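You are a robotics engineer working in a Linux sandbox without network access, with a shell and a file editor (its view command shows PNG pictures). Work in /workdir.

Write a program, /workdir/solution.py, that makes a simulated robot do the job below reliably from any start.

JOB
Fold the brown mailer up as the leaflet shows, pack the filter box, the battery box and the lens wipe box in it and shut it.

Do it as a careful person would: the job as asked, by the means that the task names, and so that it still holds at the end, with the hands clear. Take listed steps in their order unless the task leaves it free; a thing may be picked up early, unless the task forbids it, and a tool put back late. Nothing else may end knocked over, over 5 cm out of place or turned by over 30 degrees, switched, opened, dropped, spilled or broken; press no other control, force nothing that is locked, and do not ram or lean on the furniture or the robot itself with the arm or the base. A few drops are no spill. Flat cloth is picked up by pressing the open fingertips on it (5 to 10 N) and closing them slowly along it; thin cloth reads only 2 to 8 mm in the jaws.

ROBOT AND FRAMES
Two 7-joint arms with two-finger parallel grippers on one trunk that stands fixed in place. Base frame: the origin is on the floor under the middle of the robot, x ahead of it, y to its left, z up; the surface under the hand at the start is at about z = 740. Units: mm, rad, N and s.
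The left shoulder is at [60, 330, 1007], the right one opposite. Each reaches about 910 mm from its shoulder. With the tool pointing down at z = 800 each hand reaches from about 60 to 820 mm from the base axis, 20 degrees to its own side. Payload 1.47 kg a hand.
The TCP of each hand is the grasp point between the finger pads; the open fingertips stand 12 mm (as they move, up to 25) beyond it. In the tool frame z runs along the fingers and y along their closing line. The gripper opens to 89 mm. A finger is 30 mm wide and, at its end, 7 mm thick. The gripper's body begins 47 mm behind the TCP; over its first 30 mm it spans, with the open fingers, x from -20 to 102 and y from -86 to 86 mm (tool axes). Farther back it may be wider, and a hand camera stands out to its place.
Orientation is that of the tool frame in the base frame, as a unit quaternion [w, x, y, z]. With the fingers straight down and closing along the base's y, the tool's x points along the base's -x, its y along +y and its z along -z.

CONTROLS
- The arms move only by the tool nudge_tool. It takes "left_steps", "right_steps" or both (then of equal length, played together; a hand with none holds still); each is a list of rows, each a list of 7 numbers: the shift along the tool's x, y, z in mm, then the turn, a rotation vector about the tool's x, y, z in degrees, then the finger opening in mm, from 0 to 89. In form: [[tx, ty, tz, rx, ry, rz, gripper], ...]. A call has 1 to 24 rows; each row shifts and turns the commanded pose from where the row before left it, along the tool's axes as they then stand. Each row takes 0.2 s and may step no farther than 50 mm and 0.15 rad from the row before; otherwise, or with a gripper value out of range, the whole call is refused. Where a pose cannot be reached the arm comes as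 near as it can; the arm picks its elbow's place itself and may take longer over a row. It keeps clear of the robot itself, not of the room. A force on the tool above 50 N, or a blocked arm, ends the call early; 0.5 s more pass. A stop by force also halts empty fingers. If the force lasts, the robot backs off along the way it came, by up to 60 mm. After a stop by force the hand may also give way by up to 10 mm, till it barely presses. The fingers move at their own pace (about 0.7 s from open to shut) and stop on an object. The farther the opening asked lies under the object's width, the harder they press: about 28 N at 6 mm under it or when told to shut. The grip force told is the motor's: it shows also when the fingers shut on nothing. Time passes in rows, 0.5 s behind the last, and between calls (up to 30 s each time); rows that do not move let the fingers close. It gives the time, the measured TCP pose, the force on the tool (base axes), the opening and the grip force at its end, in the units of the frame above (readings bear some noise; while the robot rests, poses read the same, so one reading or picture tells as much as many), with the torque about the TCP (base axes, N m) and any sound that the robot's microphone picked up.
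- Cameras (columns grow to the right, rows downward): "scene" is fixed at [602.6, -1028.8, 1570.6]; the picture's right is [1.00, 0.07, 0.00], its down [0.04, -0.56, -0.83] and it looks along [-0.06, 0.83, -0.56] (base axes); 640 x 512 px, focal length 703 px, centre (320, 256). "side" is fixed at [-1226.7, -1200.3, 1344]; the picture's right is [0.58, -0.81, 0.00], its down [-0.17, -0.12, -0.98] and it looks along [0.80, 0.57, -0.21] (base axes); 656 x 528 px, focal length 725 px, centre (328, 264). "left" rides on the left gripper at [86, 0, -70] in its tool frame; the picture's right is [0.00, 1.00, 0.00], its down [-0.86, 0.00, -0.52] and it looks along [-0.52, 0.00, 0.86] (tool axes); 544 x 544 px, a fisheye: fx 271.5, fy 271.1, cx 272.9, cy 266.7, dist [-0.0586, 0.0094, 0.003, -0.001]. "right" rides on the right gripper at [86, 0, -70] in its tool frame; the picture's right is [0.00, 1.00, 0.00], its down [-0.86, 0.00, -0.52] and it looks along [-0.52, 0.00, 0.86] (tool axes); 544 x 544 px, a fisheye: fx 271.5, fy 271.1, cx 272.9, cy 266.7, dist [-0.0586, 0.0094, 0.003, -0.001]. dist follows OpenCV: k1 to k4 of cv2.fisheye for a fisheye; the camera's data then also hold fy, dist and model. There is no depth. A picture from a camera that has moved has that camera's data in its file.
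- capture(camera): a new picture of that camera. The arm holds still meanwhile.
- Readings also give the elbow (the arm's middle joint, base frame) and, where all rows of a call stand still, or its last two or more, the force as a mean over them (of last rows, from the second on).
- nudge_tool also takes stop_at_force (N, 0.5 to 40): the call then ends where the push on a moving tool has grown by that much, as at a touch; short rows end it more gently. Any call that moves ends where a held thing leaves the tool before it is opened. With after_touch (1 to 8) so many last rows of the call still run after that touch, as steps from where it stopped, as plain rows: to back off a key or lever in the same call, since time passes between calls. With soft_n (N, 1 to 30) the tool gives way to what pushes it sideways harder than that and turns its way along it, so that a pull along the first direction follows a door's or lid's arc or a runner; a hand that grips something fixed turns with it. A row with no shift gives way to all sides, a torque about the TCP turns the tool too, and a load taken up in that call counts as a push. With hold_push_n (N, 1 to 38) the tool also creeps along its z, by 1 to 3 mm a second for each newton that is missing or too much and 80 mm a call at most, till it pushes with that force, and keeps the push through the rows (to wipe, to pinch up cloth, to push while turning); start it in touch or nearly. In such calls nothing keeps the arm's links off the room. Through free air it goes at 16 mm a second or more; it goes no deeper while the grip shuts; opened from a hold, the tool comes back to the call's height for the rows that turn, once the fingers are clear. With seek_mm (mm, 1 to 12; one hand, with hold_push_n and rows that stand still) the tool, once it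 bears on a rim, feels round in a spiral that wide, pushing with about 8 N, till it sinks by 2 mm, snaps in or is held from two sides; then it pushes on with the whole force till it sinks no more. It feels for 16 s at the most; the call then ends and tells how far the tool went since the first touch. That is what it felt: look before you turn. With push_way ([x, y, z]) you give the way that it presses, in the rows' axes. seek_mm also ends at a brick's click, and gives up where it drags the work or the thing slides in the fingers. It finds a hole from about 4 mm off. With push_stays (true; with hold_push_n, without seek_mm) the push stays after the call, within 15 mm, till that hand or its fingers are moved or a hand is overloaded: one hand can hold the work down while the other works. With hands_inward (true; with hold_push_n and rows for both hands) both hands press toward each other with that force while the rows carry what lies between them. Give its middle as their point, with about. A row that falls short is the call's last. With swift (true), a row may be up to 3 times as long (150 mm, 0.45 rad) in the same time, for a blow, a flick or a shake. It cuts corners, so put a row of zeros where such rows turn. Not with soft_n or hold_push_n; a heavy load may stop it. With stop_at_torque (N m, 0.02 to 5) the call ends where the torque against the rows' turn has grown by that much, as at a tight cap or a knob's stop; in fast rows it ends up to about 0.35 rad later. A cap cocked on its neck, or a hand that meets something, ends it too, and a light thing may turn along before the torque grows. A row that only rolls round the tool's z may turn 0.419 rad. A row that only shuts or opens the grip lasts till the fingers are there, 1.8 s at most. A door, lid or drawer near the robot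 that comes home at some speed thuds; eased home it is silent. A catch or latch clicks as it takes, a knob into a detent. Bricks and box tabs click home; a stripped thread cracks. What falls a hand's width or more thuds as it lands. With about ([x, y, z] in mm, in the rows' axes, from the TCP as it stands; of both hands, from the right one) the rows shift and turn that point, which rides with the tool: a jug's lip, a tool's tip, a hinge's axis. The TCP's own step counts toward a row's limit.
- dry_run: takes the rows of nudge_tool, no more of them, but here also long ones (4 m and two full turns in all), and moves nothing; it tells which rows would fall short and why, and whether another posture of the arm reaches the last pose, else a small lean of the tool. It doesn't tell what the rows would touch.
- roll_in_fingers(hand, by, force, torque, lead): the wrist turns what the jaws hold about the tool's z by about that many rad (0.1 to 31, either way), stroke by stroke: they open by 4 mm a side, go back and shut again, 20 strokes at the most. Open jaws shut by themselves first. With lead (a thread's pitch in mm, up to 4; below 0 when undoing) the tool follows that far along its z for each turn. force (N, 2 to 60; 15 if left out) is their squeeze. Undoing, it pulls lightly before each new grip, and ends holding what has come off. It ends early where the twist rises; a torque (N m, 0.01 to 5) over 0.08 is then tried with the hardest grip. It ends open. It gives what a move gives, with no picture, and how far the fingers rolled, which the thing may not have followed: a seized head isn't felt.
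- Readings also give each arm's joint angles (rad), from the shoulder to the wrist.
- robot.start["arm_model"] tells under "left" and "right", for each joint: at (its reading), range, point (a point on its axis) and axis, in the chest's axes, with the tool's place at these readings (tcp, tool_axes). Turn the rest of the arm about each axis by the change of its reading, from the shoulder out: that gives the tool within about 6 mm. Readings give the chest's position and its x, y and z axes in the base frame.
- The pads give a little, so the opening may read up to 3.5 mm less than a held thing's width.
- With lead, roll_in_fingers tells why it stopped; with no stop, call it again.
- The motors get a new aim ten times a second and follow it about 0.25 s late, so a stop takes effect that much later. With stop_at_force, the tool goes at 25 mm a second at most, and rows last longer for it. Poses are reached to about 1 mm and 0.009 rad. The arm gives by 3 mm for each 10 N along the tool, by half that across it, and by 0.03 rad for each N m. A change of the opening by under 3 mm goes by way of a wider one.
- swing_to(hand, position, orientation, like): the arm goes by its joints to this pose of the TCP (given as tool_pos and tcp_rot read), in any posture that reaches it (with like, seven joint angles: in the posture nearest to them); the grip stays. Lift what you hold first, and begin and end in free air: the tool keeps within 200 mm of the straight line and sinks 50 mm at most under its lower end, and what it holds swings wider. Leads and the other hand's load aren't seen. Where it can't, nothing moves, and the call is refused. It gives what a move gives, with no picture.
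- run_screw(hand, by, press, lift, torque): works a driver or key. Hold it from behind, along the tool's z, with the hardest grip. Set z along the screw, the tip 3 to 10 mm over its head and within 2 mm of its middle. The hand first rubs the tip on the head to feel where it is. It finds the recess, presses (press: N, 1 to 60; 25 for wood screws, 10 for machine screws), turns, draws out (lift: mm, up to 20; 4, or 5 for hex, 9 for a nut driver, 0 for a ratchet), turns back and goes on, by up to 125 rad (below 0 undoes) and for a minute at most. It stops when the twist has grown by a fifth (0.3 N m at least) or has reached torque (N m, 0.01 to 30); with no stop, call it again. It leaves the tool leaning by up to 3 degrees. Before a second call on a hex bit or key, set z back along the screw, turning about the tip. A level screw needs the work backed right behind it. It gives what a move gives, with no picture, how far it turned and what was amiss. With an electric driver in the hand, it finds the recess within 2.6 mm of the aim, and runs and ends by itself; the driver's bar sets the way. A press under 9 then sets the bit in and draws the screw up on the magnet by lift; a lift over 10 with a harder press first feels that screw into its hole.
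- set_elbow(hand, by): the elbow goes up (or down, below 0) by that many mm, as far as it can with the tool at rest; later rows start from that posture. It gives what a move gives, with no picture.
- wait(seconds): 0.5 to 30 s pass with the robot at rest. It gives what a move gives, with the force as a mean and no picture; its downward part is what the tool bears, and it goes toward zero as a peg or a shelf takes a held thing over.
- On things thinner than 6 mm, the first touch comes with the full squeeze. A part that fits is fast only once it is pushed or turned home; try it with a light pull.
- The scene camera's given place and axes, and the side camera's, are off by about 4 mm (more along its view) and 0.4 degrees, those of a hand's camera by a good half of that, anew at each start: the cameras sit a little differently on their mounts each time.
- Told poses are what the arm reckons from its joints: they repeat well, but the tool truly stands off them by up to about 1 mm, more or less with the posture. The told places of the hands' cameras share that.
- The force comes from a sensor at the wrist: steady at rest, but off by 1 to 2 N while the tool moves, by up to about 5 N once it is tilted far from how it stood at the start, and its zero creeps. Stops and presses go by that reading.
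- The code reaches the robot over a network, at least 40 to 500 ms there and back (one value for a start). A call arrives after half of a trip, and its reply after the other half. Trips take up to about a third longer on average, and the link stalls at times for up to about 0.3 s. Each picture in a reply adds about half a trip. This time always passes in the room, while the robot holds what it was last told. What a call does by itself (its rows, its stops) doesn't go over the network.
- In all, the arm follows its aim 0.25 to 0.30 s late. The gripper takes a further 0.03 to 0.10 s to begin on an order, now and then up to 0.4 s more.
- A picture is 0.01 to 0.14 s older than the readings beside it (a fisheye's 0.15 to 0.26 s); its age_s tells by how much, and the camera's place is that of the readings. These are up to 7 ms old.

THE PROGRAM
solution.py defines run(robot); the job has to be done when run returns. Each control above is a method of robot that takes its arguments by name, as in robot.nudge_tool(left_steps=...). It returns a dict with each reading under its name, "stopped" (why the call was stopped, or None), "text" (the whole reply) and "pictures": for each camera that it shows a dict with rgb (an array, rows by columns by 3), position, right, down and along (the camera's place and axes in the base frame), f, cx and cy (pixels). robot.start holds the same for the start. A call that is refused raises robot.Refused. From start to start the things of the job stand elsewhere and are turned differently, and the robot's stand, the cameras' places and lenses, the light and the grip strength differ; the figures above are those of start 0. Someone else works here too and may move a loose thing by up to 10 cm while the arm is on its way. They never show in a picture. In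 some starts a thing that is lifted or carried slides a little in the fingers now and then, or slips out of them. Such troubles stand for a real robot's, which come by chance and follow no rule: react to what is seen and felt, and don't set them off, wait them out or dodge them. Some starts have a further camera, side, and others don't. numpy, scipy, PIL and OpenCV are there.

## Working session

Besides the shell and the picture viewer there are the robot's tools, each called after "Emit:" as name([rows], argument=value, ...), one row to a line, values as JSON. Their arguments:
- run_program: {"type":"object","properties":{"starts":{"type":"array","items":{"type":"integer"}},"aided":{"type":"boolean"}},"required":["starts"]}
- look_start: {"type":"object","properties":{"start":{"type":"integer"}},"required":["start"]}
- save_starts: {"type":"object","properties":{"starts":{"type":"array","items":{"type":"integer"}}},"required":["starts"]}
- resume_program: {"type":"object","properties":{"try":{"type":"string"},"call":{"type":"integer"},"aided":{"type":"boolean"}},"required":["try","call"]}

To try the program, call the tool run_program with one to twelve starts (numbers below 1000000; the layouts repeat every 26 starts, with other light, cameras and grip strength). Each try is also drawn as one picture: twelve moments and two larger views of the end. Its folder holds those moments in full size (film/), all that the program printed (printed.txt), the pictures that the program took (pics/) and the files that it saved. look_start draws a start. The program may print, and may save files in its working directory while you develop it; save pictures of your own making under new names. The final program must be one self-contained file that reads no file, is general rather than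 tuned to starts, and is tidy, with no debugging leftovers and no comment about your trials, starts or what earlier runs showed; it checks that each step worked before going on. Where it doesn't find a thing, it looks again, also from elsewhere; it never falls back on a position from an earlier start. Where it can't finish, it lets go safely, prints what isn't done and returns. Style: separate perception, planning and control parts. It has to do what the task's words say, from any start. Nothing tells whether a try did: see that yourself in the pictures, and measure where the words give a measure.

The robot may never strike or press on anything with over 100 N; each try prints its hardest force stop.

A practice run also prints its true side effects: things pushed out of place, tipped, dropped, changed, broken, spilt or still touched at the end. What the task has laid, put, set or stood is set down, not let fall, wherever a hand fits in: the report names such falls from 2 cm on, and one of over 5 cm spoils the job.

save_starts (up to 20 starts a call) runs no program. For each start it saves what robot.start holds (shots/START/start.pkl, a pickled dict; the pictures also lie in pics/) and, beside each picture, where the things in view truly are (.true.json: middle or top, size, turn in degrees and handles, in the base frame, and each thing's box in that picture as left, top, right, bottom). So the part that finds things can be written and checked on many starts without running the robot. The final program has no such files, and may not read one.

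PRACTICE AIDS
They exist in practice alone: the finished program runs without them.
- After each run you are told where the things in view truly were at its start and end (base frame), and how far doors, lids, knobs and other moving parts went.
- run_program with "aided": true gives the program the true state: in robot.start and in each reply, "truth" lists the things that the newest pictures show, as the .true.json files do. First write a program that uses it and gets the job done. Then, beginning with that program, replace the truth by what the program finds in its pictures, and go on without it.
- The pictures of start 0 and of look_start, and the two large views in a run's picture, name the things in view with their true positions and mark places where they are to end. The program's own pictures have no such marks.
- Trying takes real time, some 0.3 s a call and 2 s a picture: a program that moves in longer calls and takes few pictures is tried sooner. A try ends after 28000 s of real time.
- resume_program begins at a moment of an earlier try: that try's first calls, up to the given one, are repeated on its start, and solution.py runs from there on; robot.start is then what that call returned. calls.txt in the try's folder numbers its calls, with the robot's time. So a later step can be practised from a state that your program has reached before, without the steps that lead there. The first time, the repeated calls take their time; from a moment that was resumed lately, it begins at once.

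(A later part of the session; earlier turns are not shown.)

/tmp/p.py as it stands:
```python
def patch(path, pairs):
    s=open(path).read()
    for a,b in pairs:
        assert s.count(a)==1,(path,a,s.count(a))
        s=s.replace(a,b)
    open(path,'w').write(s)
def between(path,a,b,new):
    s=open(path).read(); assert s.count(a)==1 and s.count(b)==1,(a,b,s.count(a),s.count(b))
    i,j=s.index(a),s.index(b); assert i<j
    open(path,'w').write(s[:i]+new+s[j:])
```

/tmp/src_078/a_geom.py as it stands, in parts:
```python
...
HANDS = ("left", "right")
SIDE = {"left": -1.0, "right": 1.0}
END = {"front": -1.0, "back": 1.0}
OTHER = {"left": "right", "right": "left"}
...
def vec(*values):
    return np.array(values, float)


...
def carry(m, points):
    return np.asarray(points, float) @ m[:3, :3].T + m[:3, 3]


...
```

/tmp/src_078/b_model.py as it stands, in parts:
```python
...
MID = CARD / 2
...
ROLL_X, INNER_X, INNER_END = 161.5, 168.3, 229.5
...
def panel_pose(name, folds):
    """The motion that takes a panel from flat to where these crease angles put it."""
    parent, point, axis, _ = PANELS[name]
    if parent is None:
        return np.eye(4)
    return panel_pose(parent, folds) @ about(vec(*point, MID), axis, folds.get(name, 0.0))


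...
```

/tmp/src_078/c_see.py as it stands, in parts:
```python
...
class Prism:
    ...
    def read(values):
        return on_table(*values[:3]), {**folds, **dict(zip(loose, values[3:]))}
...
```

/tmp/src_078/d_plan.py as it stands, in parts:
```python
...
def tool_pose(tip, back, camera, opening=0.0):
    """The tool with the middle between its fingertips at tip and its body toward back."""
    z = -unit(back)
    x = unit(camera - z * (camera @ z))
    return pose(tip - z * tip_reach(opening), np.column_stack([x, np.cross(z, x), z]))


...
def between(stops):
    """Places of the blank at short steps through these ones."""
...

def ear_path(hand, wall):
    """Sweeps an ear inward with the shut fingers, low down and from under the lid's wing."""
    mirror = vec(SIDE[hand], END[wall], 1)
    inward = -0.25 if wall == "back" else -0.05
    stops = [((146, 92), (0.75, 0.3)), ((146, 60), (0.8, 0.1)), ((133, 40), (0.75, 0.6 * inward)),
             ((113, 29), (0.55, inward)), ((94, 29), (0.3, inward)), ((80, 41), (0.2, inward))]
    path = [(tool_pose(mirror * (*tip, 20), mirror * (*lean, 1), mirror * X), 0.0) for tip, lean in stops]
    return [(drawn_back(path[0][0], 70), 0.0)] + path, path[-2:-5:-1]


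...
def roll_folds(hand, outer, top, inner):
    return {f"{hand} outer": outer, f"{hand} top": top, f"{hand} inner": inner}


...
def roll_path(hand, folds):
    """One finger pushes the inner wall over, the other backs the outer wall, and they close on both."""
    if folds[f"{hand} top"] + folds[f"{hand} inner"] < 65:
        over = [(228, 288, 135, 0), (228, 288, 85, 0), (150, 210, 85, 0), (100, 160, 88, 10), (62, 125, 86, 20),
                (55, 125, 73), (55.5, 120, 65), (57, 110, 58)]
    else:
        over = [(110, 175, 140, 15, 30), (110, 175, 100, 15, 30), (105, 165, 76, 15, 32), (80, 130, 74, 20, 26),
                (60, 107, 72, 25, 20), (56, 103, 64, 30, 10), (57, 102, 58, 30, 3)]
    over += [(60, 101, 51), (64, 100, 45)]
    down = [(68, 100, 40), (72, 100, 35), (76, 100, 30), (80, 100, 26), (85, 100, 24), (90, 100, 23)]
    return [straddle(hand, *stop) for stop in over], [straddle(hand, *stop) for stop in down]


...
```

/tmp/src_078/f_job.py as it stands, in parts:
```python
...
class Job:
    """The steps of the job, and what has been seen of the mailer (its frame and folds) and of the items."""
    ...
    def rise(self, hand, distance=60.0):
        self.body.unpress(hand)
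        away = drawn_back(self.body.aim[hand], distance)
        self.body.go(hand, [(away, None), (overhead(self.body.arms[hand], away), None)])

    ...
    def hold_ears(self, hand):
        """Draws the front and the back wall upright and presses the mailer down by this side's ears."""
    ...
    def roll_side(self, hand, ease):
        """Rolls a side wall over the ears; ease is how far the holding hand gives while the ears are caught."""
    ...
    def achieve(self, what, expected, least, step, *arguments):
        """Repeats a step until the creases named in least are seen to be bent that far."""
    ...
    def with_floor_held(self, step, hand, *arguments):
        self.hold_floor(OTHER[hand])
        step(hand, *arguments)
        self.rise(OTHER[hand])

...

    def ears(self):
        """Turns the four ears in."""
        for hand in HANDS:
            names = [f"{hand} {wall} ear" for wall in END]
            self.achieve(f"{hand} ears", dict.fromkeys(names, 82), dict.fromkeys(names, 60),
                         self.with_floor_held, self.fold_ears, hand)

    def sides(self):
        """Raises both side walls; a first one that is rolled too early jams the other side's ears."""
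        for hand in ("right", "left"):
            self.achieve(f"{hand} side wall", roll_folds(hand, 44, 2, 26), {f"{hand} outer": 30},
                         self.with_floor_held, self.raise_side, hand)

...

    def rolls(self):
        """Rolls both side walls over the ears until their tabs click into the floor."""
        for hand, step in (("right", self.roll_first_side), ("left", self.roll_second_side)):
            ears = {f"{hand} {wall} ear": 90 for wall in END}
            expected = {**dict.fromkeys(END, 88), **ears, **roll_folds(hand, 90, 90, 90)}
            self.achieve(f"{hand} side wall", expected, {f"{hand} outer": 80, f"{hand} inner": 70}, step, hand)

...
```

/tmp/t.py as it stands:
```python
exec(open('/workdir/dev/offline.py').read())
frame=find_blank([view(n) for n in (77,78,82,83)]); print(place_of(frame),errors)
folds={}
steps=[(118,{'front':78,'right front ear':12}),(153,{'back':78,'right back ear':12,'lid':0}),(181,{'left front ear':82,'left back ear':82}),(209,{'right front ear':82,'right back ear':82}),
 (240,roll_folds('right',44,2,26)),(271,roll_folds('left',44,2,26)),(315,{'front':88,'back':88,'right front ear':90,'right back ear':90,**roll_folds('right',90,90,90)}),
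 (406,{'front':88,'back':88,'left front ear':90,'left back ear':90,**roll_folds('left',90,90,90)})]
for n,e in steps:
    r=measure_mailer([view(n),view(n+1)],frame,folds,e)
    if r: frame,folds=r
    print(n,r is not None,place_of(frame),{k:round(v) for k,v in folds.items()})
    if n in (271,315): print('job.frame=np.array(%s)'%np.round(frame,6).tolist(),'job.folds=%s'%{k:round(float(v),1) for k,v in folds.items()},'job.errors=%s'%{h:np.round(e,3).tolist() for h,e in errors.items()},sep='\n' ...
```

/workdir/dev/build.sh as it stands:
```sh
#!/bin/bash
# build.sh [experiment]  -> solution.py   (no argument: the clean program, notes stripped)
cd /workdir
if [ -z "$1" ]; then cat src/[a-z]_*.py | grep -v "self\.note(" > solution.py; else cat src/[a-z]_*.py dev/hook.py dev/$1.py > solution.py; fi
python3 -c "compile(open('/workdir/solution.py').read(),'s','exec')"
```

```bash
cd /workdir; cat src/b_model.py | head -75; python3 - <<'EOF'
import cv2,numpy as np
d='/workdir/runs/079_start126/pics/'
names=['292_left','296_left','297_right']
ims=[cv2.imread(d+n+'.png') for n in names]
s=cv2.imread(d+'298_scene.png'); s=cv2.resize(s[100:372,180:452],(544,544),interpolation=cv2.INTER_CUBIC)
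cv2.imwrite('/workdir/pics/a.png',np.vstack([np.hstack(ims[:2]),np.hstack([ims[2],s])]))
EOF
```

```text
# ---------------------------------------------------------------------------
# Models: the mailer, the gripper, the arm
# ---------------------------------------------------------------------------
# The mailer's frame lies on the table under the middle of its floor: x toward its
# right side wall, y toward its lid.

TABLE_TOP = 740.0
OPEN = 89.0
LEVER = 200.0  # weighs a turn in rad against a shift in mm
CARD = 3.0
MID = CARD / 2
FLOOR_X, FLOOR_Y = 98.3, 61.5
EAR_X, EAR_END = 95.0, 151.5
ROLL_X, INNER_X, INNER_END = 161.5, 168.3, 229.5
LID_Y, TUCK_Y, TUCK_END = 124.4, 244.2, 301.0
WING_X, WING_END = 87.0, 141.0
RIM = 66.2

Item = namedtuple("Item", "width length height")
ITEMS = {"battery box": Item(44.0, 64.0, 22.0), "lens wipe box": Item(48.0, 68.0, 18.0),
         "filter box": Item(54.0, 54.0, 17.0)}


def mirrored(points):
    return [(-x, y) for x, y in reversed(points)]


def build_panels():
    """name: (parent, point on the crease, its axis, outline when flat)."""
    notch = [(11 * cos(a), -LID_Y + 11 * sin(a)) for a in (180, 135, 90, 45, 0)]
    tuck = [(83, TUCK_Y), (83, 283), (80.5, 292), (74, 298.5), (65, TUCK_END)]
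    panels = {
        "floor": (None, None, None, [(-FLOOR_X, -FLOOR_Y), (FLOOR_X, -FLOOR_Y),
                                     (FLOOR_X, FLOOR_Y), (-FLOOR_X, FLOOR_Y)]),
        "front": ("floor", (0, -FLOOR_Y), -X, [(-EAR_X, -FLOOR_Y), (-EAR_X, -LID_Y), *notch,
                                               (EAR_X, -LID_Y), (EAR_X, -FLOOR_Y)]),
        "back": ("floor", (0, FLOOR_Y), X, [(-EAR_X, FLOOR_Y), (EAR_X, FLOOR_Y),
                                            (EAR_X, LID_Y), (-EAR_X, LID_Y)]),
        "lid": ("back", (0, LID_Y), X, [(-WING_X, LID_Y), (WING_X, LID_Y),
                                        (WING_X, TUCK_Y), (-WING_X, TUCK_Y)]),
        "tuck": ("lid", (0, TUCK_Y), X, tuck + mirrored(tuck)),
    }
    ear = [(EAR_X, 63.5), (148, 64), (EAR_END, 68), (EAR_END, 107), (127, 120), (EAR_X, 123)]
    wing = [(WING_X, 126), (100, 129), (112, 138), (124, 152), (WING_END, 180),
            (WING_END, 219), (WING_X, 237)]
    right = {
        "back ear": ("back", EAR_X, ear),
        "front ear": ("front", EAR_X, [(x, -y) for x, y in reversed(ear)]),
        "wing": ("lid", WING_X, wing),
        "outer": ("floor", FLOOR_X, [(FLOOR_X, -62.5), (ROLL_X, -62.5), (ROLL_X, 62.5), (FLOOR_X, 62.5)]),
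        "top": ("{} outer", ROLL_X, [(ROLL_X, -58.5), (INNER_X, -58.5), (INNER_X, 58.5), (ROLL_X, 58.5)]),
        "inner": ("{} top", INNER_X, [(INNER_X, -58.5), (INNER_END, -55.3), (INNER_END, 55.3), (INNER_X, 58.5)]),
    }
    for hand, s in SIDE.items():
        for name, (parent, x, outline) in right.items():
            panels[f"{hand} {name}"] = (parent.format(hand), (s * x, 0), -s * Y,
                                        outline if s > 0 else mirrored(outline))
    return panels


PANELS = build_panels()


def panel_pose(name, folds):
    """The motion that takes a panel from flat to where these crease angles put it."""
    parent, point, axis, _ = PANELS[name]
    if parent is None:
        return np.eye(4)
    return panel_pose(parent, folds) @ about(vec(*point, MID), axis, folds.get(name, 0.0))


def tip_reach(opening):
    """How far the fingertips stand beyond the TCP."""
    return math.sqrt(55.0 ** 2 - (opening / 2 - 9.0) ** 2) - 30.0
```

View /workdir/pics/a.png

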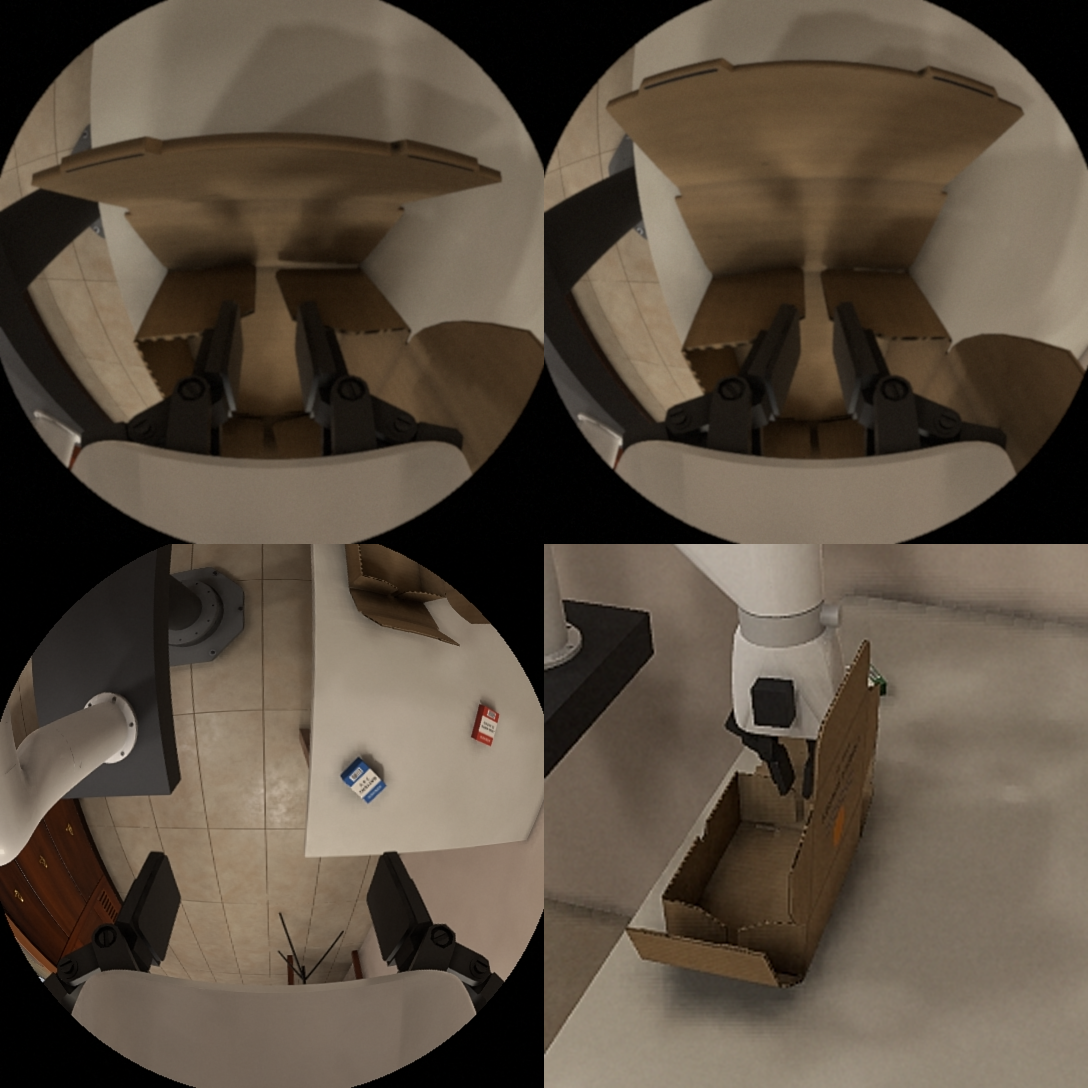

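```bash
cd /workdir; cat > /tmp/ears.py <<'EOF'
import glob,re,sys
for run in sorted(glob.glob('/workdir/runs/0'+sys.argv[1]+'_*')):
    try: L=open(run+'/log.txt').read().split('\n')
    except Exception: continue
    st={}; o=[]; peaks={}; sq=False; n=0
    for l in L:
        if '|' not in l: continue
        head,tail=l.split('|',1); w=head.split()
        before=dict(st)
        for kv in tail.split():
            if '=' in kv:
                k,v=kv.split('='); 
                try: st[k]=int(v)
                except: pass
        for k in ('Lfe','Lbe','Rfe','Rbe'):
            peaks[k]=max(peaks.get(k,0),st.get(k,0))
        if len(w)>2 and w[2]=='square' and not sq:
            sq=True; o.append('before '+' '.join('%s=%s'%(k,before.get(k)) for k in('Lfe','Lbe','Rfe','Rbe','Lout'))); o.append('peaks %s'%list(peaks.values()))
        if sq and len(w)>2 and w[2]=='over':
            n+=1; o.append('over%d Lout=%s'%(n,st.get('Lout')))
        if sq and len(w)>2 and w[2]=='look' and n==1 and 'after' not in ' '.join(o): o.append('after Lout=%s Lfe=%s Lbe=%s'%(st.get('Lout'),st.get('Lfe'),st.get('Lbe')))
    if o: print(run[-12:],' | '.join(o))
EOF
python3 /tmp/ears.py '7[4-7]'; grep -E " ear " runs/077_start113/log.txt runs/077_start116/log.txt | cut -c1-170; grep -A3 -E " ear " runs/077_start113/log.txt | cut -c1-150 | tail -22
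```

```text
/074_start88 before Lfe=85 Lbe=84 Rfe=84 Rbe=83 Lout=44 | peaks [146, 146, 146, 144] | over1 Lout=35 | after Lout=34 Lfe=84 Lbe=84 | over2 Lout=89
/074_start89 before Lfe=85 Lbe=82 Rfe=86 Rbe=82 Lout=43 | peaks [148, 142, 149, 143] | over1 Lout=29 | after Lout=33 Lfe=85 Lbe=83 | over2 Lout=86
/074_start90 before Lfe=87 Lbe=85 Rfe=83 Rbe=82 Lout=44 | peaks [149, 147, 144, 143] | over1 Lout=39 | after Lout=37 Lfe=86 Lbe=85 | over2 Lout=87
/074_start91 before Lfe=85 Lbe=83 Rfe=84 Rbe=83 Lout=43 | peaks [148, 144, 146, 145] | over1 Lout=33 | after Lout=34 Lfe=84 Lbe=81 | over2 Lout=89
/074_start92 before Lfe=85 Lbe=83 Rfe=83 Rbe=82 Lout=44 | peaks [147, 144, 144, 142] | over1 Lout=35 | after Lout=34 Lfe=84 Lbe=83 | over2 Lout=90
/074_start93 before Lfe=84 Lbe=83 Rfe=86 Rbe=83 Lout=43 | peaks [147, 142, 149, 145] | over1 Lout=32 | after Lout=33 Lfe=84 Lbe=82 | over2 Lout=89
/074_start94 before Lfe=86 Lbe=84 Rfe=86 Rbe=82 Lout=43 | peaks [148, 146, 148, 143] | over1 Lout=33 | after Lout=33 Lfe=85 Lbe=83 | over2 Lout=90
/074_start95 before Lfe=85 Lbe=84 Rfe=84 Rbe=83 Lout=44 | peaks [147, 146, 146, 142] | over1 Lout=36 | after Lout=36 Lfe=85 Lbe=84 | over2 Lout=89
/074_start96 before Lfe=84 Lbe=85 Rfe=85 Rbe=83 Lout=44 | peaks [145, 147, 147, 144] | over1 Lout=32 | after Lout=34 Lfe=84 Lbe=86 | over2 Lout=89
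/074_start97 before Lfe=86 Lbe=82 Rfe=87 Rbe=83 Lout=43 | peaks [148, 143, 150, 144] | over1 Lout=30 | after Lout=33 Lfe=86 Lbe=82 | over2 Lout=87
/074_start98 before Lfe=83 Lbe=83 Rfe=85 Rbe=82 Lout=43 | peaks [144, 145, 147, 142] | over1 Lout=26 | after Lout=33 Lfe=83 Lbe=84 | over2 Lout=88
/074_start99 before Lfe=87 Lbe=84 Rfe=83 Rbe=83 Lout=43 | peaks [150, 146, 145, 144] | over1 Lout=34 | after Lout=34 Lfe=86 Lbe=84 | over2 Lout=90
076_start100 before Lfe=84 Lbe=85 Rfe=86 Rbe=82 Lout=44 | peaks [145, 148, 149, 143] | over1 Lout=33 | after Lout=34 Lfe=85 Lbe=85 | over2 Lout=88
076_start101 before Lfe=85 Lbe=84 Rfe=85 Rbe=83 Lout=44 | peaks [145, 146, 148, 145] | over1 Lout=32 | after Lout=34 Lfe=85 Lbe=84 | over2 Lout=90
076_start103 before Lfe=85 Lbe=83 Rfe=84 Rbe=83 Lout=43 | peaks [147, 144, 147, 143] | over1 Lout=30 | after Lout=33 Lfe=84 Lbe=82 | over2 Lout=86
076_start108 before Lfe=86 Lbe=85 Rfe=85 Rbe=82 Lout=43 | peaks [150, 146, 147, 142] | over1 Lout=37 | after Lout=36 Lfe=86 Lbe=84 | over2 Lout=90
076_start111 before Lfe=87 Lbe=84 Rfe=85 Rbe=83 Lout=43 | peaks [150, 145, 148, 143] | over1 Lout=35 | after Lout=34 Lfe=85 Lbe=83 | over2 Lout=87
077_start112 before Lfe=83 Lbe=84 Rfe=85 Rbe=84 Lout=43 | peaks [144, 145, 146, 147] | over1 Lout=30 | after Lout=33 Lfe=82 Lbe=84 | over2 Lout=90
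077_start113 before Lfe=85 Lbe=84 Rfe=85 Rbe=82 Lout=43 | peaks [148, 146, 148, 143] | over1 Lout=31 | after Lout=33 Lfe=85 Lbe=82 | over2 Lout=88
077_start114 before Lfe=85 Lbe=82 Rfe=85 Rbe=84 Lout=43 | peaks [147, 143, 148, 145] | over1 Lout=29 | after Lout=33 Lfe=83 Lbe=81 | over2 Lout=89
077_start115 before Lfe=85 Lbe=83 Rfe=86 Rbe=84 Lout=43 | peaks [147, 144, 149, 145] | over1 Lout=30 | after Lout=33 Lfe=84 Lbe=82 | over2 Lout=90
077_start116 before Lfe=87 Lbe=83 Rfe=85 Rbe=83 Lout=43 | peaks [149, 145, 148, 145] | over1 Lout=34 | after Lout=34 Lfe=85 Lbe=82 | over2 Lout=89
077_start118 before Lfe=86 Lbe=83 Rfe=85 Rbe=84 Lout=43 | peaks [148, 145, 146, 146] | over1 Lout=34 | after Lout=34 Lfe=85 Lbe=82 | over2 Lout=87
077_start119 before Lfe=87 Lbe=84 Rfe=84 Rbe=83 Lout=44 | peaks [149, 146, 146, 146] | over1 Lout=35 | after Lout=35 Lfe=86 Lbe=85 | over2 Lout=90
077_start120 before Lfe=85 Lbe=82 Rfe=86 Rbe=81 Lout=43 | peaks [146, 144, 148, 142] | over1 Lout=29 | after Lout=32 Lfe=85 Lbe=83 | over2 Lout=87
077_start121 before Lfe=83 Lbe=84 Rfe=83 Rbe=83 Lout=43 | peaks [144, 145, 145, 145] | over1 Lout=26 | after Lout=32 Lfe=83 Lbe=84 | over2 Lout=90
runs/077_start113/log.txt:174.8 #77 grasp ear 2.7 [ 0.7  1.5 -0.8] | Rfe=59
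runs/077_start113/log.txt:259.0 #106 grasp ear 2.7 [ 1.2 -1.6 -0.8] | Rbe=59
runs/077_start113/log.txt:330.9 #129 ear [-0.7  0.8  0.3] | Lfe=148 f=76
runs/077_start113/log.txt:349.4 #135 ear [-1.  -0.2  0. ] | Lbe=146 b=74
runs/077_start113/log.txt:403.6 #154 ear [ 1.3  0.6 -0.1] | Rfe=148 f=74
runs/077_start113/log.txt:424.2 #160 ear [ 0.4 -1.  -0.1] | Rbe=143 b=68
runs/077_start116/log.txt:201.4 #79 grasp ear 2.7 [-0.1  0.5 -0.6] | Rfe=60
runs/077_start116/log.txt:286.5 #108 grasp ear 2.7 [ 0.8 -1.5  0.1] | Rbe=60
runs/077_start116/log.txt:366.9 #131 ear [-0.8  0.2  0.8] | Lfe=149 f=76
runs/077_start116/log.txt:386.8 #137 ear [-0.9 -0.6  0.6] | Lbe=145 b=74
runs/077_start116/log.txt:445.9 #156 ear [0.1 0.7 0.5] | Rfe=148 f=76
runs/077_start116/log.txt:466.6 #162 ear [ 0.3 -0.8  0.1] | Rbe=145 b=69
198.9 #83 peak [ 1.2 -1.3  5.2] | Lfe=-1 Rbe=1 Rw=1 b=1 f=135 ~=505,-20,743_y-92_t1
217.9 #91 look | Lout=0 Rfe=14 Rout=1 Rtop=0 f=79 ~=504,-22,742_y-93
      seen [503.8 -22.1 -92.9] f=80 Rfe=13
--
259.0 #106 grasp ear 2.7 [ 1.2 -1.6 -0.8] | Rbe=59
283.5 #112 peak [1.3 1.2 4.9] | Rbe=-1 Rout=0 b=136 f=78 ~=505,-23,742_y-93
301.2 #120 look | Lbe=-1 Rbe=15 Rout=1 ~=501,-25,741_y-90
      seen [500.8 -25.1 -90.3] f=79 Rfe=13 b=76 Rbe=16 lid=2
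--
330.9 #129 ear [-0.7  0.8  0.3] | Lfe=148 f=76
340.5 #132 enter left 0.9 | Lfe=85 f=75
349.4 #135 ear [-1.  -0.2  0. ] | Lbe=146 b=74
373.4 #145 look | Lbe=84
      seen [501.2 -25.1 -90.2] f=75 Rfe=13 b=71 Rbe=16 lid=1 Lfe=83 Lbe=83
379.1 #146 enter left 0.1 | b=71
--
403.6 #154 ear [ 1.3  0.6 -0.1] | Rfe=148 f=74
413.8 #157 enter right 0.8 | Rfe=85 ~=502,-25,741_y-90
424.2 #160 ear [ 0.4 -1.  -0.1] | Rbe=143 b=68
447.4 #170 look | Rbe=82
      seen [501.9 -25.5 -90.2] f=74 Rfe=84 b=68 Rbe=83 lid=-0 Lfe=82 Lbe=84
453.1 #171 enter left 0.1 |
```

```bash
cd /workdir; python3 - <<'EOF'
exec(open('/tmp/p.py').read())
patch('src/d_plan.py',[('''def ear_path(hand, wall):
    """Sweeps an ear inward with the shut fingers, low down and from under the lid's wing."""
    mirror = vec(SIDE[hand], END[wall], 1)
    inward = -0.25 if wall == "back" else -0.05
''','''def ear_path(hand, wall, angle):
    """Sweeps an ear of a wall that stands at this angle inward, low down and from under the lid's wing.

    It is bent so far that it springs back to square, for one that stands out wedges the side wall down."""
    mirror, with_wall = vec(SIDE[hand], END[wall], 1), panel_pose(wall, {wall: angle - 77})
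    inward = -0.25 if wall == "back" else -0.05
'''),('''((94, 29), (0.3, inward)), ((80, 41), (0.2, inward))]
    path = [(tool_pose(mirror * (*tip, 20), mirror * (*lean, 1), mirror * X), 0.0) for tip, lean in stops]
''','''((94, 29), (0.3, inward)), (last, (0.2, inward))]
    path = [(with_wall @ tool_pose(mirror * (*tip, 20), mirror * (*lean, 1), mirror * X), 0.0) for tip, lean in stops]
'''),('''    inward = -0.25 if wall == "back" else -0.05
''','''    inward, last = (-0.25, (72, 45)) if wall == "back" else (-0.05, (72, 42))
'''),('''        over = [(228, 288, 135, 0), (228, 288, 85, 0), (150, 210, 85, 0),''','''        edge = carry(panel_pose(f"{hand} inner", folds), vec(SIDE[hand] * INNER_END, 0, MID))
        out, low = max(228.0, abs(edge[0]) + 25), min(85.0, edge[2] - 18)
        over = [(out, out + 60, 135, 0), (out, out + 60, low, 0), (180, 240, (low + 85) / 2, 0), (150, 210, 85, 0),
               '''),
])
patch('src/f_job.py',[('ear_path(hand, wall)','ear_path(hand, wall, self.folds[wall])')])
EOF
grep -n "def roll_path" -A16 src/d_plan.py; grep -n capture runs/078_start126/calls.txt | tr '\n' ' '; sed -i 's/if n in (271,315)/if n in (153,406)/' /tmp/t.py; python3 /tmp/t.py 078_start126 | grep job
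```

```text
349:def roll_path(hand, folds):
350-    """One finger pushes the inner wall over, the other backs the outer wall, and they close on both."""
351-    if folds[f"{hand} top"] + folds[f"{hand} inner"] < 65:
352-        edge = carry(panel_pose(f"{hand} inner", folds), vec(SIDE[hand] * INNER_END, 0, MID))
353-        out, low = max(228.0, abs(edge[0]) + 25), min(85.0, edge[2] - 18)
354-        over = [(out, out + 60, 135, 0), (out, out + 60, low, 0), (180, 240, (low + 85) / 2, 0), (150, 210, 85, 0),
355-                (100, 160, 88, 10), (62, 125, 86, 20),
356-                (55, 125, 73), (55.5, 120, 65), (57, 110, 58)]
357-    else:
358-        over = [(110, 175, 140, 15, 30), (110, 175, 100, 15, 30), (105, 165, 76, 15, 32), (80, 130, 74, 20, 26),
359-                (60, 107, 72, 25, 20), (56, 103, 64, 30, 10), (57, 102, 58, 30, 3)]
360-    over += [(60, 101, 51), (64, 100, 45)]
361-    down = [(68, 100, 40), (72, 100, 35), (76, 100, 30), (80, 100, 26), (85, 100, 24), (90, 100, 23)]
362-    return [straddle(hand, *stop) for stop in over], [straddle(hand, *stop) for stop in down]
363-
364-
365-def unroll_path(hand):
3:3 5.3 s capture 4:4 5.6 s capture 7:7 16.0 s capture 8:8 16.2 s capture 12:12 35.7 s capture 24:24 60.6 s capture 37:37 85.9 s capture 38:38 86.2 s capture 41:41 96.6 s capture 42:42 96.8 s capture 58:58 144.3 s capture 59:59 144.6 s capture 62:62 155.0 s capture 63:63 155.3 s capture 91:91 239.0 s capture 92:92 239.2 s capture 120:120 325.9 s capture 121:121 326.1 s capture 145:145 405.8 s capture 146:146 406.0 s capture 170:170 482.6 s capture 171:171 482.9 s capture 198:198 556.0 s capture 199:199 556.3 s capture 227:227 629.5 s capture 228:228 629.8 s capture 268:268 711.3 s capture 269:269 711.5 s capture 354:354 915.8 s capture 355:355 916.1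 s capture 429:429 1057.0 s capture 430:430 1057.3 s capture 501:501 1191.5 s capture 502:502 1191.7 s capture job.frame=np.array([[0.029491, 0.999565, 0.0, 507.901577], [-0.999565, 0.029491, 0.0, -23.814125], [0.0, 0.0, 1.0, 740.0], [0.0, 0.0, 0.0, 1.0]])
job.folds={'front': 79.6, 'right front ear': 14.5, 'back': 75.9, 'right back ear': 16.7, 'lid': 1.2}
job.errors={'left': [-1.328, 1.166, -2.666, -0.078, -0.404, 0.198], 'right': [-0.706, -0.706, -2.978, 0.189, 0.039, 0.086]}
job.frame=np.array([[0.042423, 0.9991, 0.0, 509.439151], [-0.9991, 0.042423, 0.0, -23.261336], [0.0, 0.0, 1.0, 740.0], [0.0, 0.0, 0.0, 1.0]])
job.folds={'front': 90.1, 'right front ear': 90.0, 'back': 90.6, 'right back ear': 90.0, 'lid': -0.2, 'left front ear': 90.0, 'left back ear': 91.1, 'right outer': 89.1, 'right top': 88.7, 'right inner': 90.0, 'left outer': 4.7, 'left top': -23.9, 'left inner': 59.9}
job.errors={'left': [-1.328, 1.166, -2.666, -0.078, -0.404, 0.198], 'right': [-0.706, -0.706, -2.978, 0.189, 0.039, 0.086]}
```

```bash
cd /workdir; python3 - <<'EOF'
exec(open('/tmp/p.py').read())
patch('src/d_plan.py',[('''(150, 210, 85, 0),
                (100, 160, 88, 10), (62, 125, 86, 20),
                (55, 125, 73), (55.5, 120, 65), (57, 110, 58)]''','''(150, 210, 85, 0),
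                (100, 160, 88, 10), (62, 125, 86, 20), (55, 125, 73), (55.5, 120, 65), (57, 110, 58)]''')])
between('src/f_job.py','    def ears(self):','    def rolls(self):','''    def ears(self, hands=HANDS):
        """Turns the ears in."""
        for hand in hands:
            names = [f"{hand} {wall} ear" for wall in END]
            self.achieve(f"{hand} ears", dict.fromkeys(names, 88), dict.fromkeys(names, 60),
                         self.with_floor_held, self.fold_ears, hand)

    def sides(self, hands=("right", "left")):
        """Raises both side walls; a first one that is rolled too early jams the other side's ears."""
        for hand in hands:
            self.achieve(f"{hand} side wall", roll_folds(hand, 44, 2, 26), {f"{hand} outer": 30},
                         self.with_floor_held, self.raise_side, hand)

    def roll(self, hand):
        """Rolls a side wall, the first while the ears of the other side are held. One that lies flat is raised anew."""
        if self.folds[f"{hand} outer"] < 15:
            self.ears([hand])
            self.sides([hand])
        if self.folds[f"{OTHER[hand]} outer"] > 80:
            self.with_floor_held(self.roll_side, hand, 0.0)
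        else:
            self.hold_ears(OTHER[hand])
            self.roll_side(hand, 7.0)
            self.rise(OTHER[hand])

''')
patch('src/f_job.py',[('''        for hand, step in (("right", self.roll_first_side), ("left", self.roll_second_side)):
''','''        for hand in ("right", "left"):
'''),('''f"{hand} inner": 70}, step, hand)''','''f"{hand} inner": 70}, self.roll, hand)''')])
EOF
cat > dev/x7.py <<'EOF'

def restore(robot):
    job=Job(robot)
    job.frame=np.array([[0.029491, 0.999565, 0.0, 507.901577], [-0.999565, 0.029491, 0.0, -23.814125], [0.0, 0.0, 1.0, 740.0], [0.0, 0.0, 0.0, 1.0]])
    job.folds={'front': 79.6, 'right front ear': 14.5, 'back': 75.9, 'right back ear': 16.7, 'lid': 1.2}
    job.errors={h:np.array(e) for h,e in {'left': [-1.328, 1.166, -2.666, -0.078, -0.404, 0.198], 'right': [-0.706, -0.706, -2.978, 0.189, 0.039, 0.086]}.items()}
    return job
def run(robot):
    job=restore(robot)
    job.ears(); job.sides(); job.rolls()
EOF
dev/build.sh x7
```

```text
(no output)
```

Emit:
resume_program(try="078_start126", call=121, aided=true)

```text
start 126: the program ran to its end; ended at 802 s after 188 calls; force stops 0; side effects: none; picture: runs/080_start126/film.png
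truly, at the start (base frame, mm): brown mailer middle [568.0, -14.0, 741.0], turned -82.0 degrees; filter box middle [486.0, 288.0, 748.0], turned 83.0 degrees; brown mailer inside top [572.0, -14.0, 743.0], turned -82.0 degrees; battery box middle [477.0, -259.0, 751.0], turned -82.0 degrees; lens wipe box middle [731.0, -308.0, 749.0], turned 173.0 degrees; brown mailer left front ear middle [459.0, 93.0, 741.0], turned to -0.0 degrees (shut 90.0, open 0.0); brown mailer left outer wall middle [549.0, 114.0, 741.0], turned to 0.0 degrees (shut 90.0, open 0.0); brown mailer left wall top middle [544.0, 149.0, 741.0], turned to 0.0 degrees (shut 90.0, open 0.0); brown mailer left inner wall middle [539.0, 183.0, 741.0], turned to 0.0 degrees (shut 90.0, open 0.0); brown mailer front wall middle [476.0, -28.0, 741.0], turned to 0.0 degrees (shut 90.0, open 0.0); brown mailer left back ear middle [641.0, 120.0, 741.0], turned to 0.0 degrees (shut 90.0, open 0.0); brown mailer right front ear middle [495.0, -149.0, 741.0], turned to -0.0 degrees (shut 90.0, open 0.0); brown mailer back wall middle [660.0, -1.0, 741.0], turned to -0.0 degrees (shut 90.0, open 0.0); brown mailer right inner wall middle [597.0, -211.0, 741.0], turned to 0.0 degrees (shut 90.0, open 0.0); brown mailer right wall top middle [592.0, -177.0, 741.0], turned to 0.0 degrees (shut 90.0, open 0.0); brown mailer right outer wall middle [587.0, -143.0, 741.0], turned to 0.0 degrees (shut 90.0, open 0.0)
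truly, at the end (base frame, mm): brown mailer middle [510.0, -26.0, 741.0], turned -88.0 degrees; filter box middle [485.0, 356.0, 748.0], turned 129.0 degrees; brown mailer inside top [514.0, -26.0, 743.0], turned -88.0 degrees; battery box middle [484.0, -434.0, 751.0], turned -130.0 degrees; lens wipe box middle [731.0, -308.0, 749.0], turned 173.0 degrees; brown mailer tuck flap middle [576.0, -24.0, 952.0], turned to -0.0 degrees (shut 90.0, open 0.0); brown mailer left lid wing middle [571.0, 87.0, 865.0], turned to 0.0 degrees (shut 90.0, open 0.0); brown mailer right lid wing middle [578.0, -134.0, 865.0], turned to -1.4 degrees (shut 90.0, open 0.0); brown mailer left wall top middle [507.0, 69.0, 805.0], turned to 88.8 degrees (shut 90.0, open 0.0); brown mailer right wall top middle [513.0, -121.0, 805.0], turned to 90.1 degrees (shut 90.0, open 0.0); brown mailer lid middle [574.0, -24.0, 864.0], turned to -1.1 degrees (shut 90.0, open 0.0); brown mailer right front ear middle [479.0, -122.0, 772.0], turned to 89.5 degrees (shut 90.0, open 0.0); brown mailer left front ear middle [473.0, 68.0, 772.0], turned to 89.5 degrees (shut 90.0, open 0.0); brown mailer left outer wall middle [507.0, 73.0, 773.0], turned to 89.6 degrees (shut 90.0, open 0.0); brown mailer left inner wall middle [508.0, 66.0, 774.0], turned to 90.6 degrees (shut 90.0, open 0.0); brown mailer right outer wall middle [513.0, -124.0, 773.0], turned to 89.6 degrees (shut 90.0, open 0.0)
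truly, parts that move: brown mailer left front ear turns from 90 (shut) to 0 (open) degrees: -0 at the start, -2.1 to 151.3 on the way, 89.5 at the end; brown mailer left outer wall turns from 90 (shut) to 0 (open) degrees: 0 at the start, 0 to 90.5 on the way, 89.6 at the end; brown mailer left wall top turns from 90 (shut) to 0 (open) degrees: 0 at the start, -2.3 to 89.9 on the way, 88.8 at the end; brown mailer left inner wall turns from 90 (shut) to 0 (open) degrees: 0 at the start, 0 to 139.8 on the way, 90.6 at the end; brown mailer front wall turns from 90 (shut) to 0 (open) degrees: 0 at the start, 0 to 136 on the way, 89.9 at the end; brown mailer left back ear turns from 90 (shut) to 0 (open) degrees: 0 at the start, -1.2 to 156.1 on the way, 89.5 at the end; brown mailer right front ear turns from 90 (shut) to 0 (open) degrees: -0 at the start, -0.5 to 153.3 on the way, 89.5 at the end; brown mailer back wall turns from 90 (shut) to 0 (open) degrees: -0 at the start, -0.1 to 136.3 on the way, 89.6 at the end
```

```bash
cd /workdir; cut -c1-170 runs/080_start126/log.txt | grep -v -E "load|lift|enter .* \|$"
```

```text
331.4 #1 enter right 0.1 | Rbe=15 Rfe=13 Rout=1 b=77 bat=484,-434,751_y-130 f=79 fil=485,356,748_y129 len=731,-308,749_y173 ~=507,-25,741_y-88
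342.3 #4 touched [ 0.  -0.1 -0.1] | Lfe=-1 b=76
345.5 #6 held [ 0.3 -0.4 -0.4] [-1.9 -1.5 24.2] |
356.9 #9 ear [-0.4  0.5 -0.5] | Lbe=-1 Lfe=151 f=76
366.6 #12 enter left 0.8 | Lfe=88
375.9 #15 ear [ 0.4 -0.5 -0.3] | Lbe=156 b=69
401.0 #25 look | Lbe=90
      seen [508.2 -23.8 -88.3] f=76 Rfe=13 b=70 Rbe=15 lid=-1 Lfe=89 Lbe=89
417.9 #29 touched [-2.7  1.1 -0.2] |
421.1 #31 held [-2.8  0.9 -1.1] [-2.8  3.  25.5] |
433.1 #34 ear [-0.1  1.   0.8] | Rfe=153 f=75
443.6 #37 enter right 0.4 | Rfe=89
453.6 #40 ear [ 0.2 -0.5  0.5] | Rbe=157 b=68
478.3 #50 look | Rbe=91 ~=508,-25,741_y-88
      seen [508.4 -24.  -88.3] f=75 Rfe=88 b=68 Rbe=89 lid=-0 Lfe=91 Lbe=90
495.2 #54 touched [-0.6  1.  -0.4] |
498.4 #56 held [-1.   0.5 -1.1] [-3.2  2.3 25.3] |
524.5 #66 grasp side wall 3.2 [-3.1  1.2  0.4] | Rout=9
531.6 #68 peak [ 0.7  0.5 -7.7] | Lout=2 Rbe=90 Rin=10 Rout=82 Rtop=-3 ~=508,-26,743_y-88_t1
553.9 #78 look | Rin=26 Rout=43 Rtop=1 ~=508,-26,741_y-88
      seen [509.2 -24.4 -88.3] f=75 Rfe=88 b=68 Rbe=90 lid=0 Lfe=93 Lbe=91 Rout=42 Rtop=3 Rin=26
570.9 #82 touched [-1.5 -1.1  0.1] | Lout=1
574.1 #84 held [-1.1 -1.2 -0.6] [-2.9 -0.6 26. ] |
599.3 #94 grasp side wall 2.8 [ 3.8  0.2 -1.3] | Lin=57 Lout=7
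606.2 #96 peak [-1.   0.  -8.7] | Lin=11 Lout=82 Ltop=-2 ~=509,-26,742_y-89_t1
628.3 #106 look | Lin=28 Lout=43 Ltop=1 ~=509,-26,741_y-88
      seen [509.4 -24.7 -88.1] f=75 Rfe=87 b=68 Rbe=91 lid=0 Lfe=93 Lbe=92 Rout=43 Rtop=4 Rin=25 Lout=44 Ltop=2 Lin=25
646.3 #110 square 27.2 [ 0.2 -0.3  3.7] | Lbe=91 Lfe=89 b=84 f=89
647.9 #111 touched [-96.9   1.   76.9] [ 0.5 -0.1  2.5] | Lfe=88 b=86 f=90
650.7 #113 held [-97.5  -1.1  72.6] [ 0.3 -1.4 10.8] | Lout=41 b=90 f=92 ~=509,-26,742_y-88
663.6 #117 over [0.2 0.6 3. ] | Rbe=91 Rfe=90 Rin=118 Rout=90 Rtop=11 ~=509,-26,741_y-88
665.1 #118 eased [0.4 0.4 3.6] | Lbe=89 Lfe=87 Rin=119 Rout=89
   >> stopped in row 2 (right hand): the held thing left the tool; the commanded pose is now the measured one
674.7 #126 pinch 10.4 [0.4 0.5 2.9] | Lfe=86 Rbe=90 Rin=125 Rout=91 Rtop=52 ~=509,-25,741_y-88
677.4 #127 soft 9.2 [0.7 1.1 0.4] [95.3  0.2 53.2] | Rin=121 Rout=90 Rtop=58
   >> heard: click, click
   >> stopped in row 3 (right hand): the held thing left the tool; the commanded pose is now the measured one
   >> stopped in row 3 (right hand): the held thing left the tool; the commanded pose is now the measured one
697.4 #139 pressed 2 [ 0.7 -1.7 38.8] | Rin=89 Rtop=91 ~=508,-25,741_y-87
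715.6 #149 look | Rtop=90 Rw=-1 lid=-1 ~=510,-25,741_y-88
      seen [511.6 -23.5 -87.9] f=90 Rfe=90 b=89 Rbe=90 lid=-0 Lfe=93 Lbe=94 Rout=89 Rtop=90 Rin=90 Lout=41 Ltop=2 Lin=26
721.9 #150 enter right 0.1 | f=90
732.0 #153 touched [1.  1.6 0.4] |
735.2 #155 held [ 1.   1.4 -0.4] [-0.8  0.5 23.5] |
747.3 #159 over [-0.2  0.8  1.4] | Lfe=89 Lin=120 Lout=87 Ltop=11
747.3 #159 eased [-0.4 -0.2 23.2] |
756.3 #166 pinch 9.2 [ 4.3  1.7 -0.2] | Lfe=90 Lin=123 Lout=91 Ltop=57 ~=511,-25,741_y-88
759.1 #167 soft 9.2 [2.7 0.2 1.1] [-93.5   0.8  52.1] | Lin=121 Lout=90 Ltop=59
   >> heard: click, click
775.1 #178 pressed 2 [-0.8 -0.5 41.2] | Lin=91 Ltop=90
801.4 #188 look | Ltop=89 ~=510,-26,741_y-88
      seen [511.3 -24.5 -88.1] f=89 Rfe=90 b=89 Rbe=90 lid=0 Lfe=90 Lbe=90 Rout=89 Rtop=89 Rin=90 Lout=89 Ltop=90 Lin=90
```

```bash
cd /workdir; sed -i 's/(-0.25, (72, 45)) if wall == "back" else (-0.05, (72, 42))/(-0.25, (72, 44.5)) if wall == "back" else (-0.05, (71, 43))/' src/d_plan.py; cat > dev/x8.py <<'EOF'

def restore(robot):
    job=Job(robot)
    job.frame=np.array([[0.042423, 0.9991, 0.0, 509.439151], [-0.9991, 0.042423, 0.0, -23.261336], [0.0, 0.0, 1.0, 740.0], [0.0, 0.0, 0.0, 1.0]])
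    job.folds={'front': 90.1, 'right front ear': 90.0, 'back': 90.6, 'right back ear': 90.0, 'lid': -0.2, 'left front ear': 90.0, 'left back ear': 91.1, 'right outer': 89.1, 'right top': 88.7, 'right inner': 90.0, 'left outer': 4.7, 'left top': -23.9, 'left inner': 59.9}
    job.errors={h:np.array(e) for h,e in {'left': [-1.328, 1.166, -2.666, -0.078, -0.404, 0.198], 'right': [-0.706, -0.706, -2.978, 0.189, 0.039, 0.086]}.items()}
    return job
def run(robot):
    job=restore(robot); hand='left'
    ears = {f"{hand} {wall} ear": 90 for wall in END}
    expected = {**dict.fromkeys(END, 88), **ears, **roll_folds(hand, 90, 90, 90)}
    job.achieve(f"{hand} side wall", expected, {f"{hand} outer": 80, f"{hand} inner": 70}, job.roll, hand)
EOF
dev/build.sh x8
```

```text
(no output)
```

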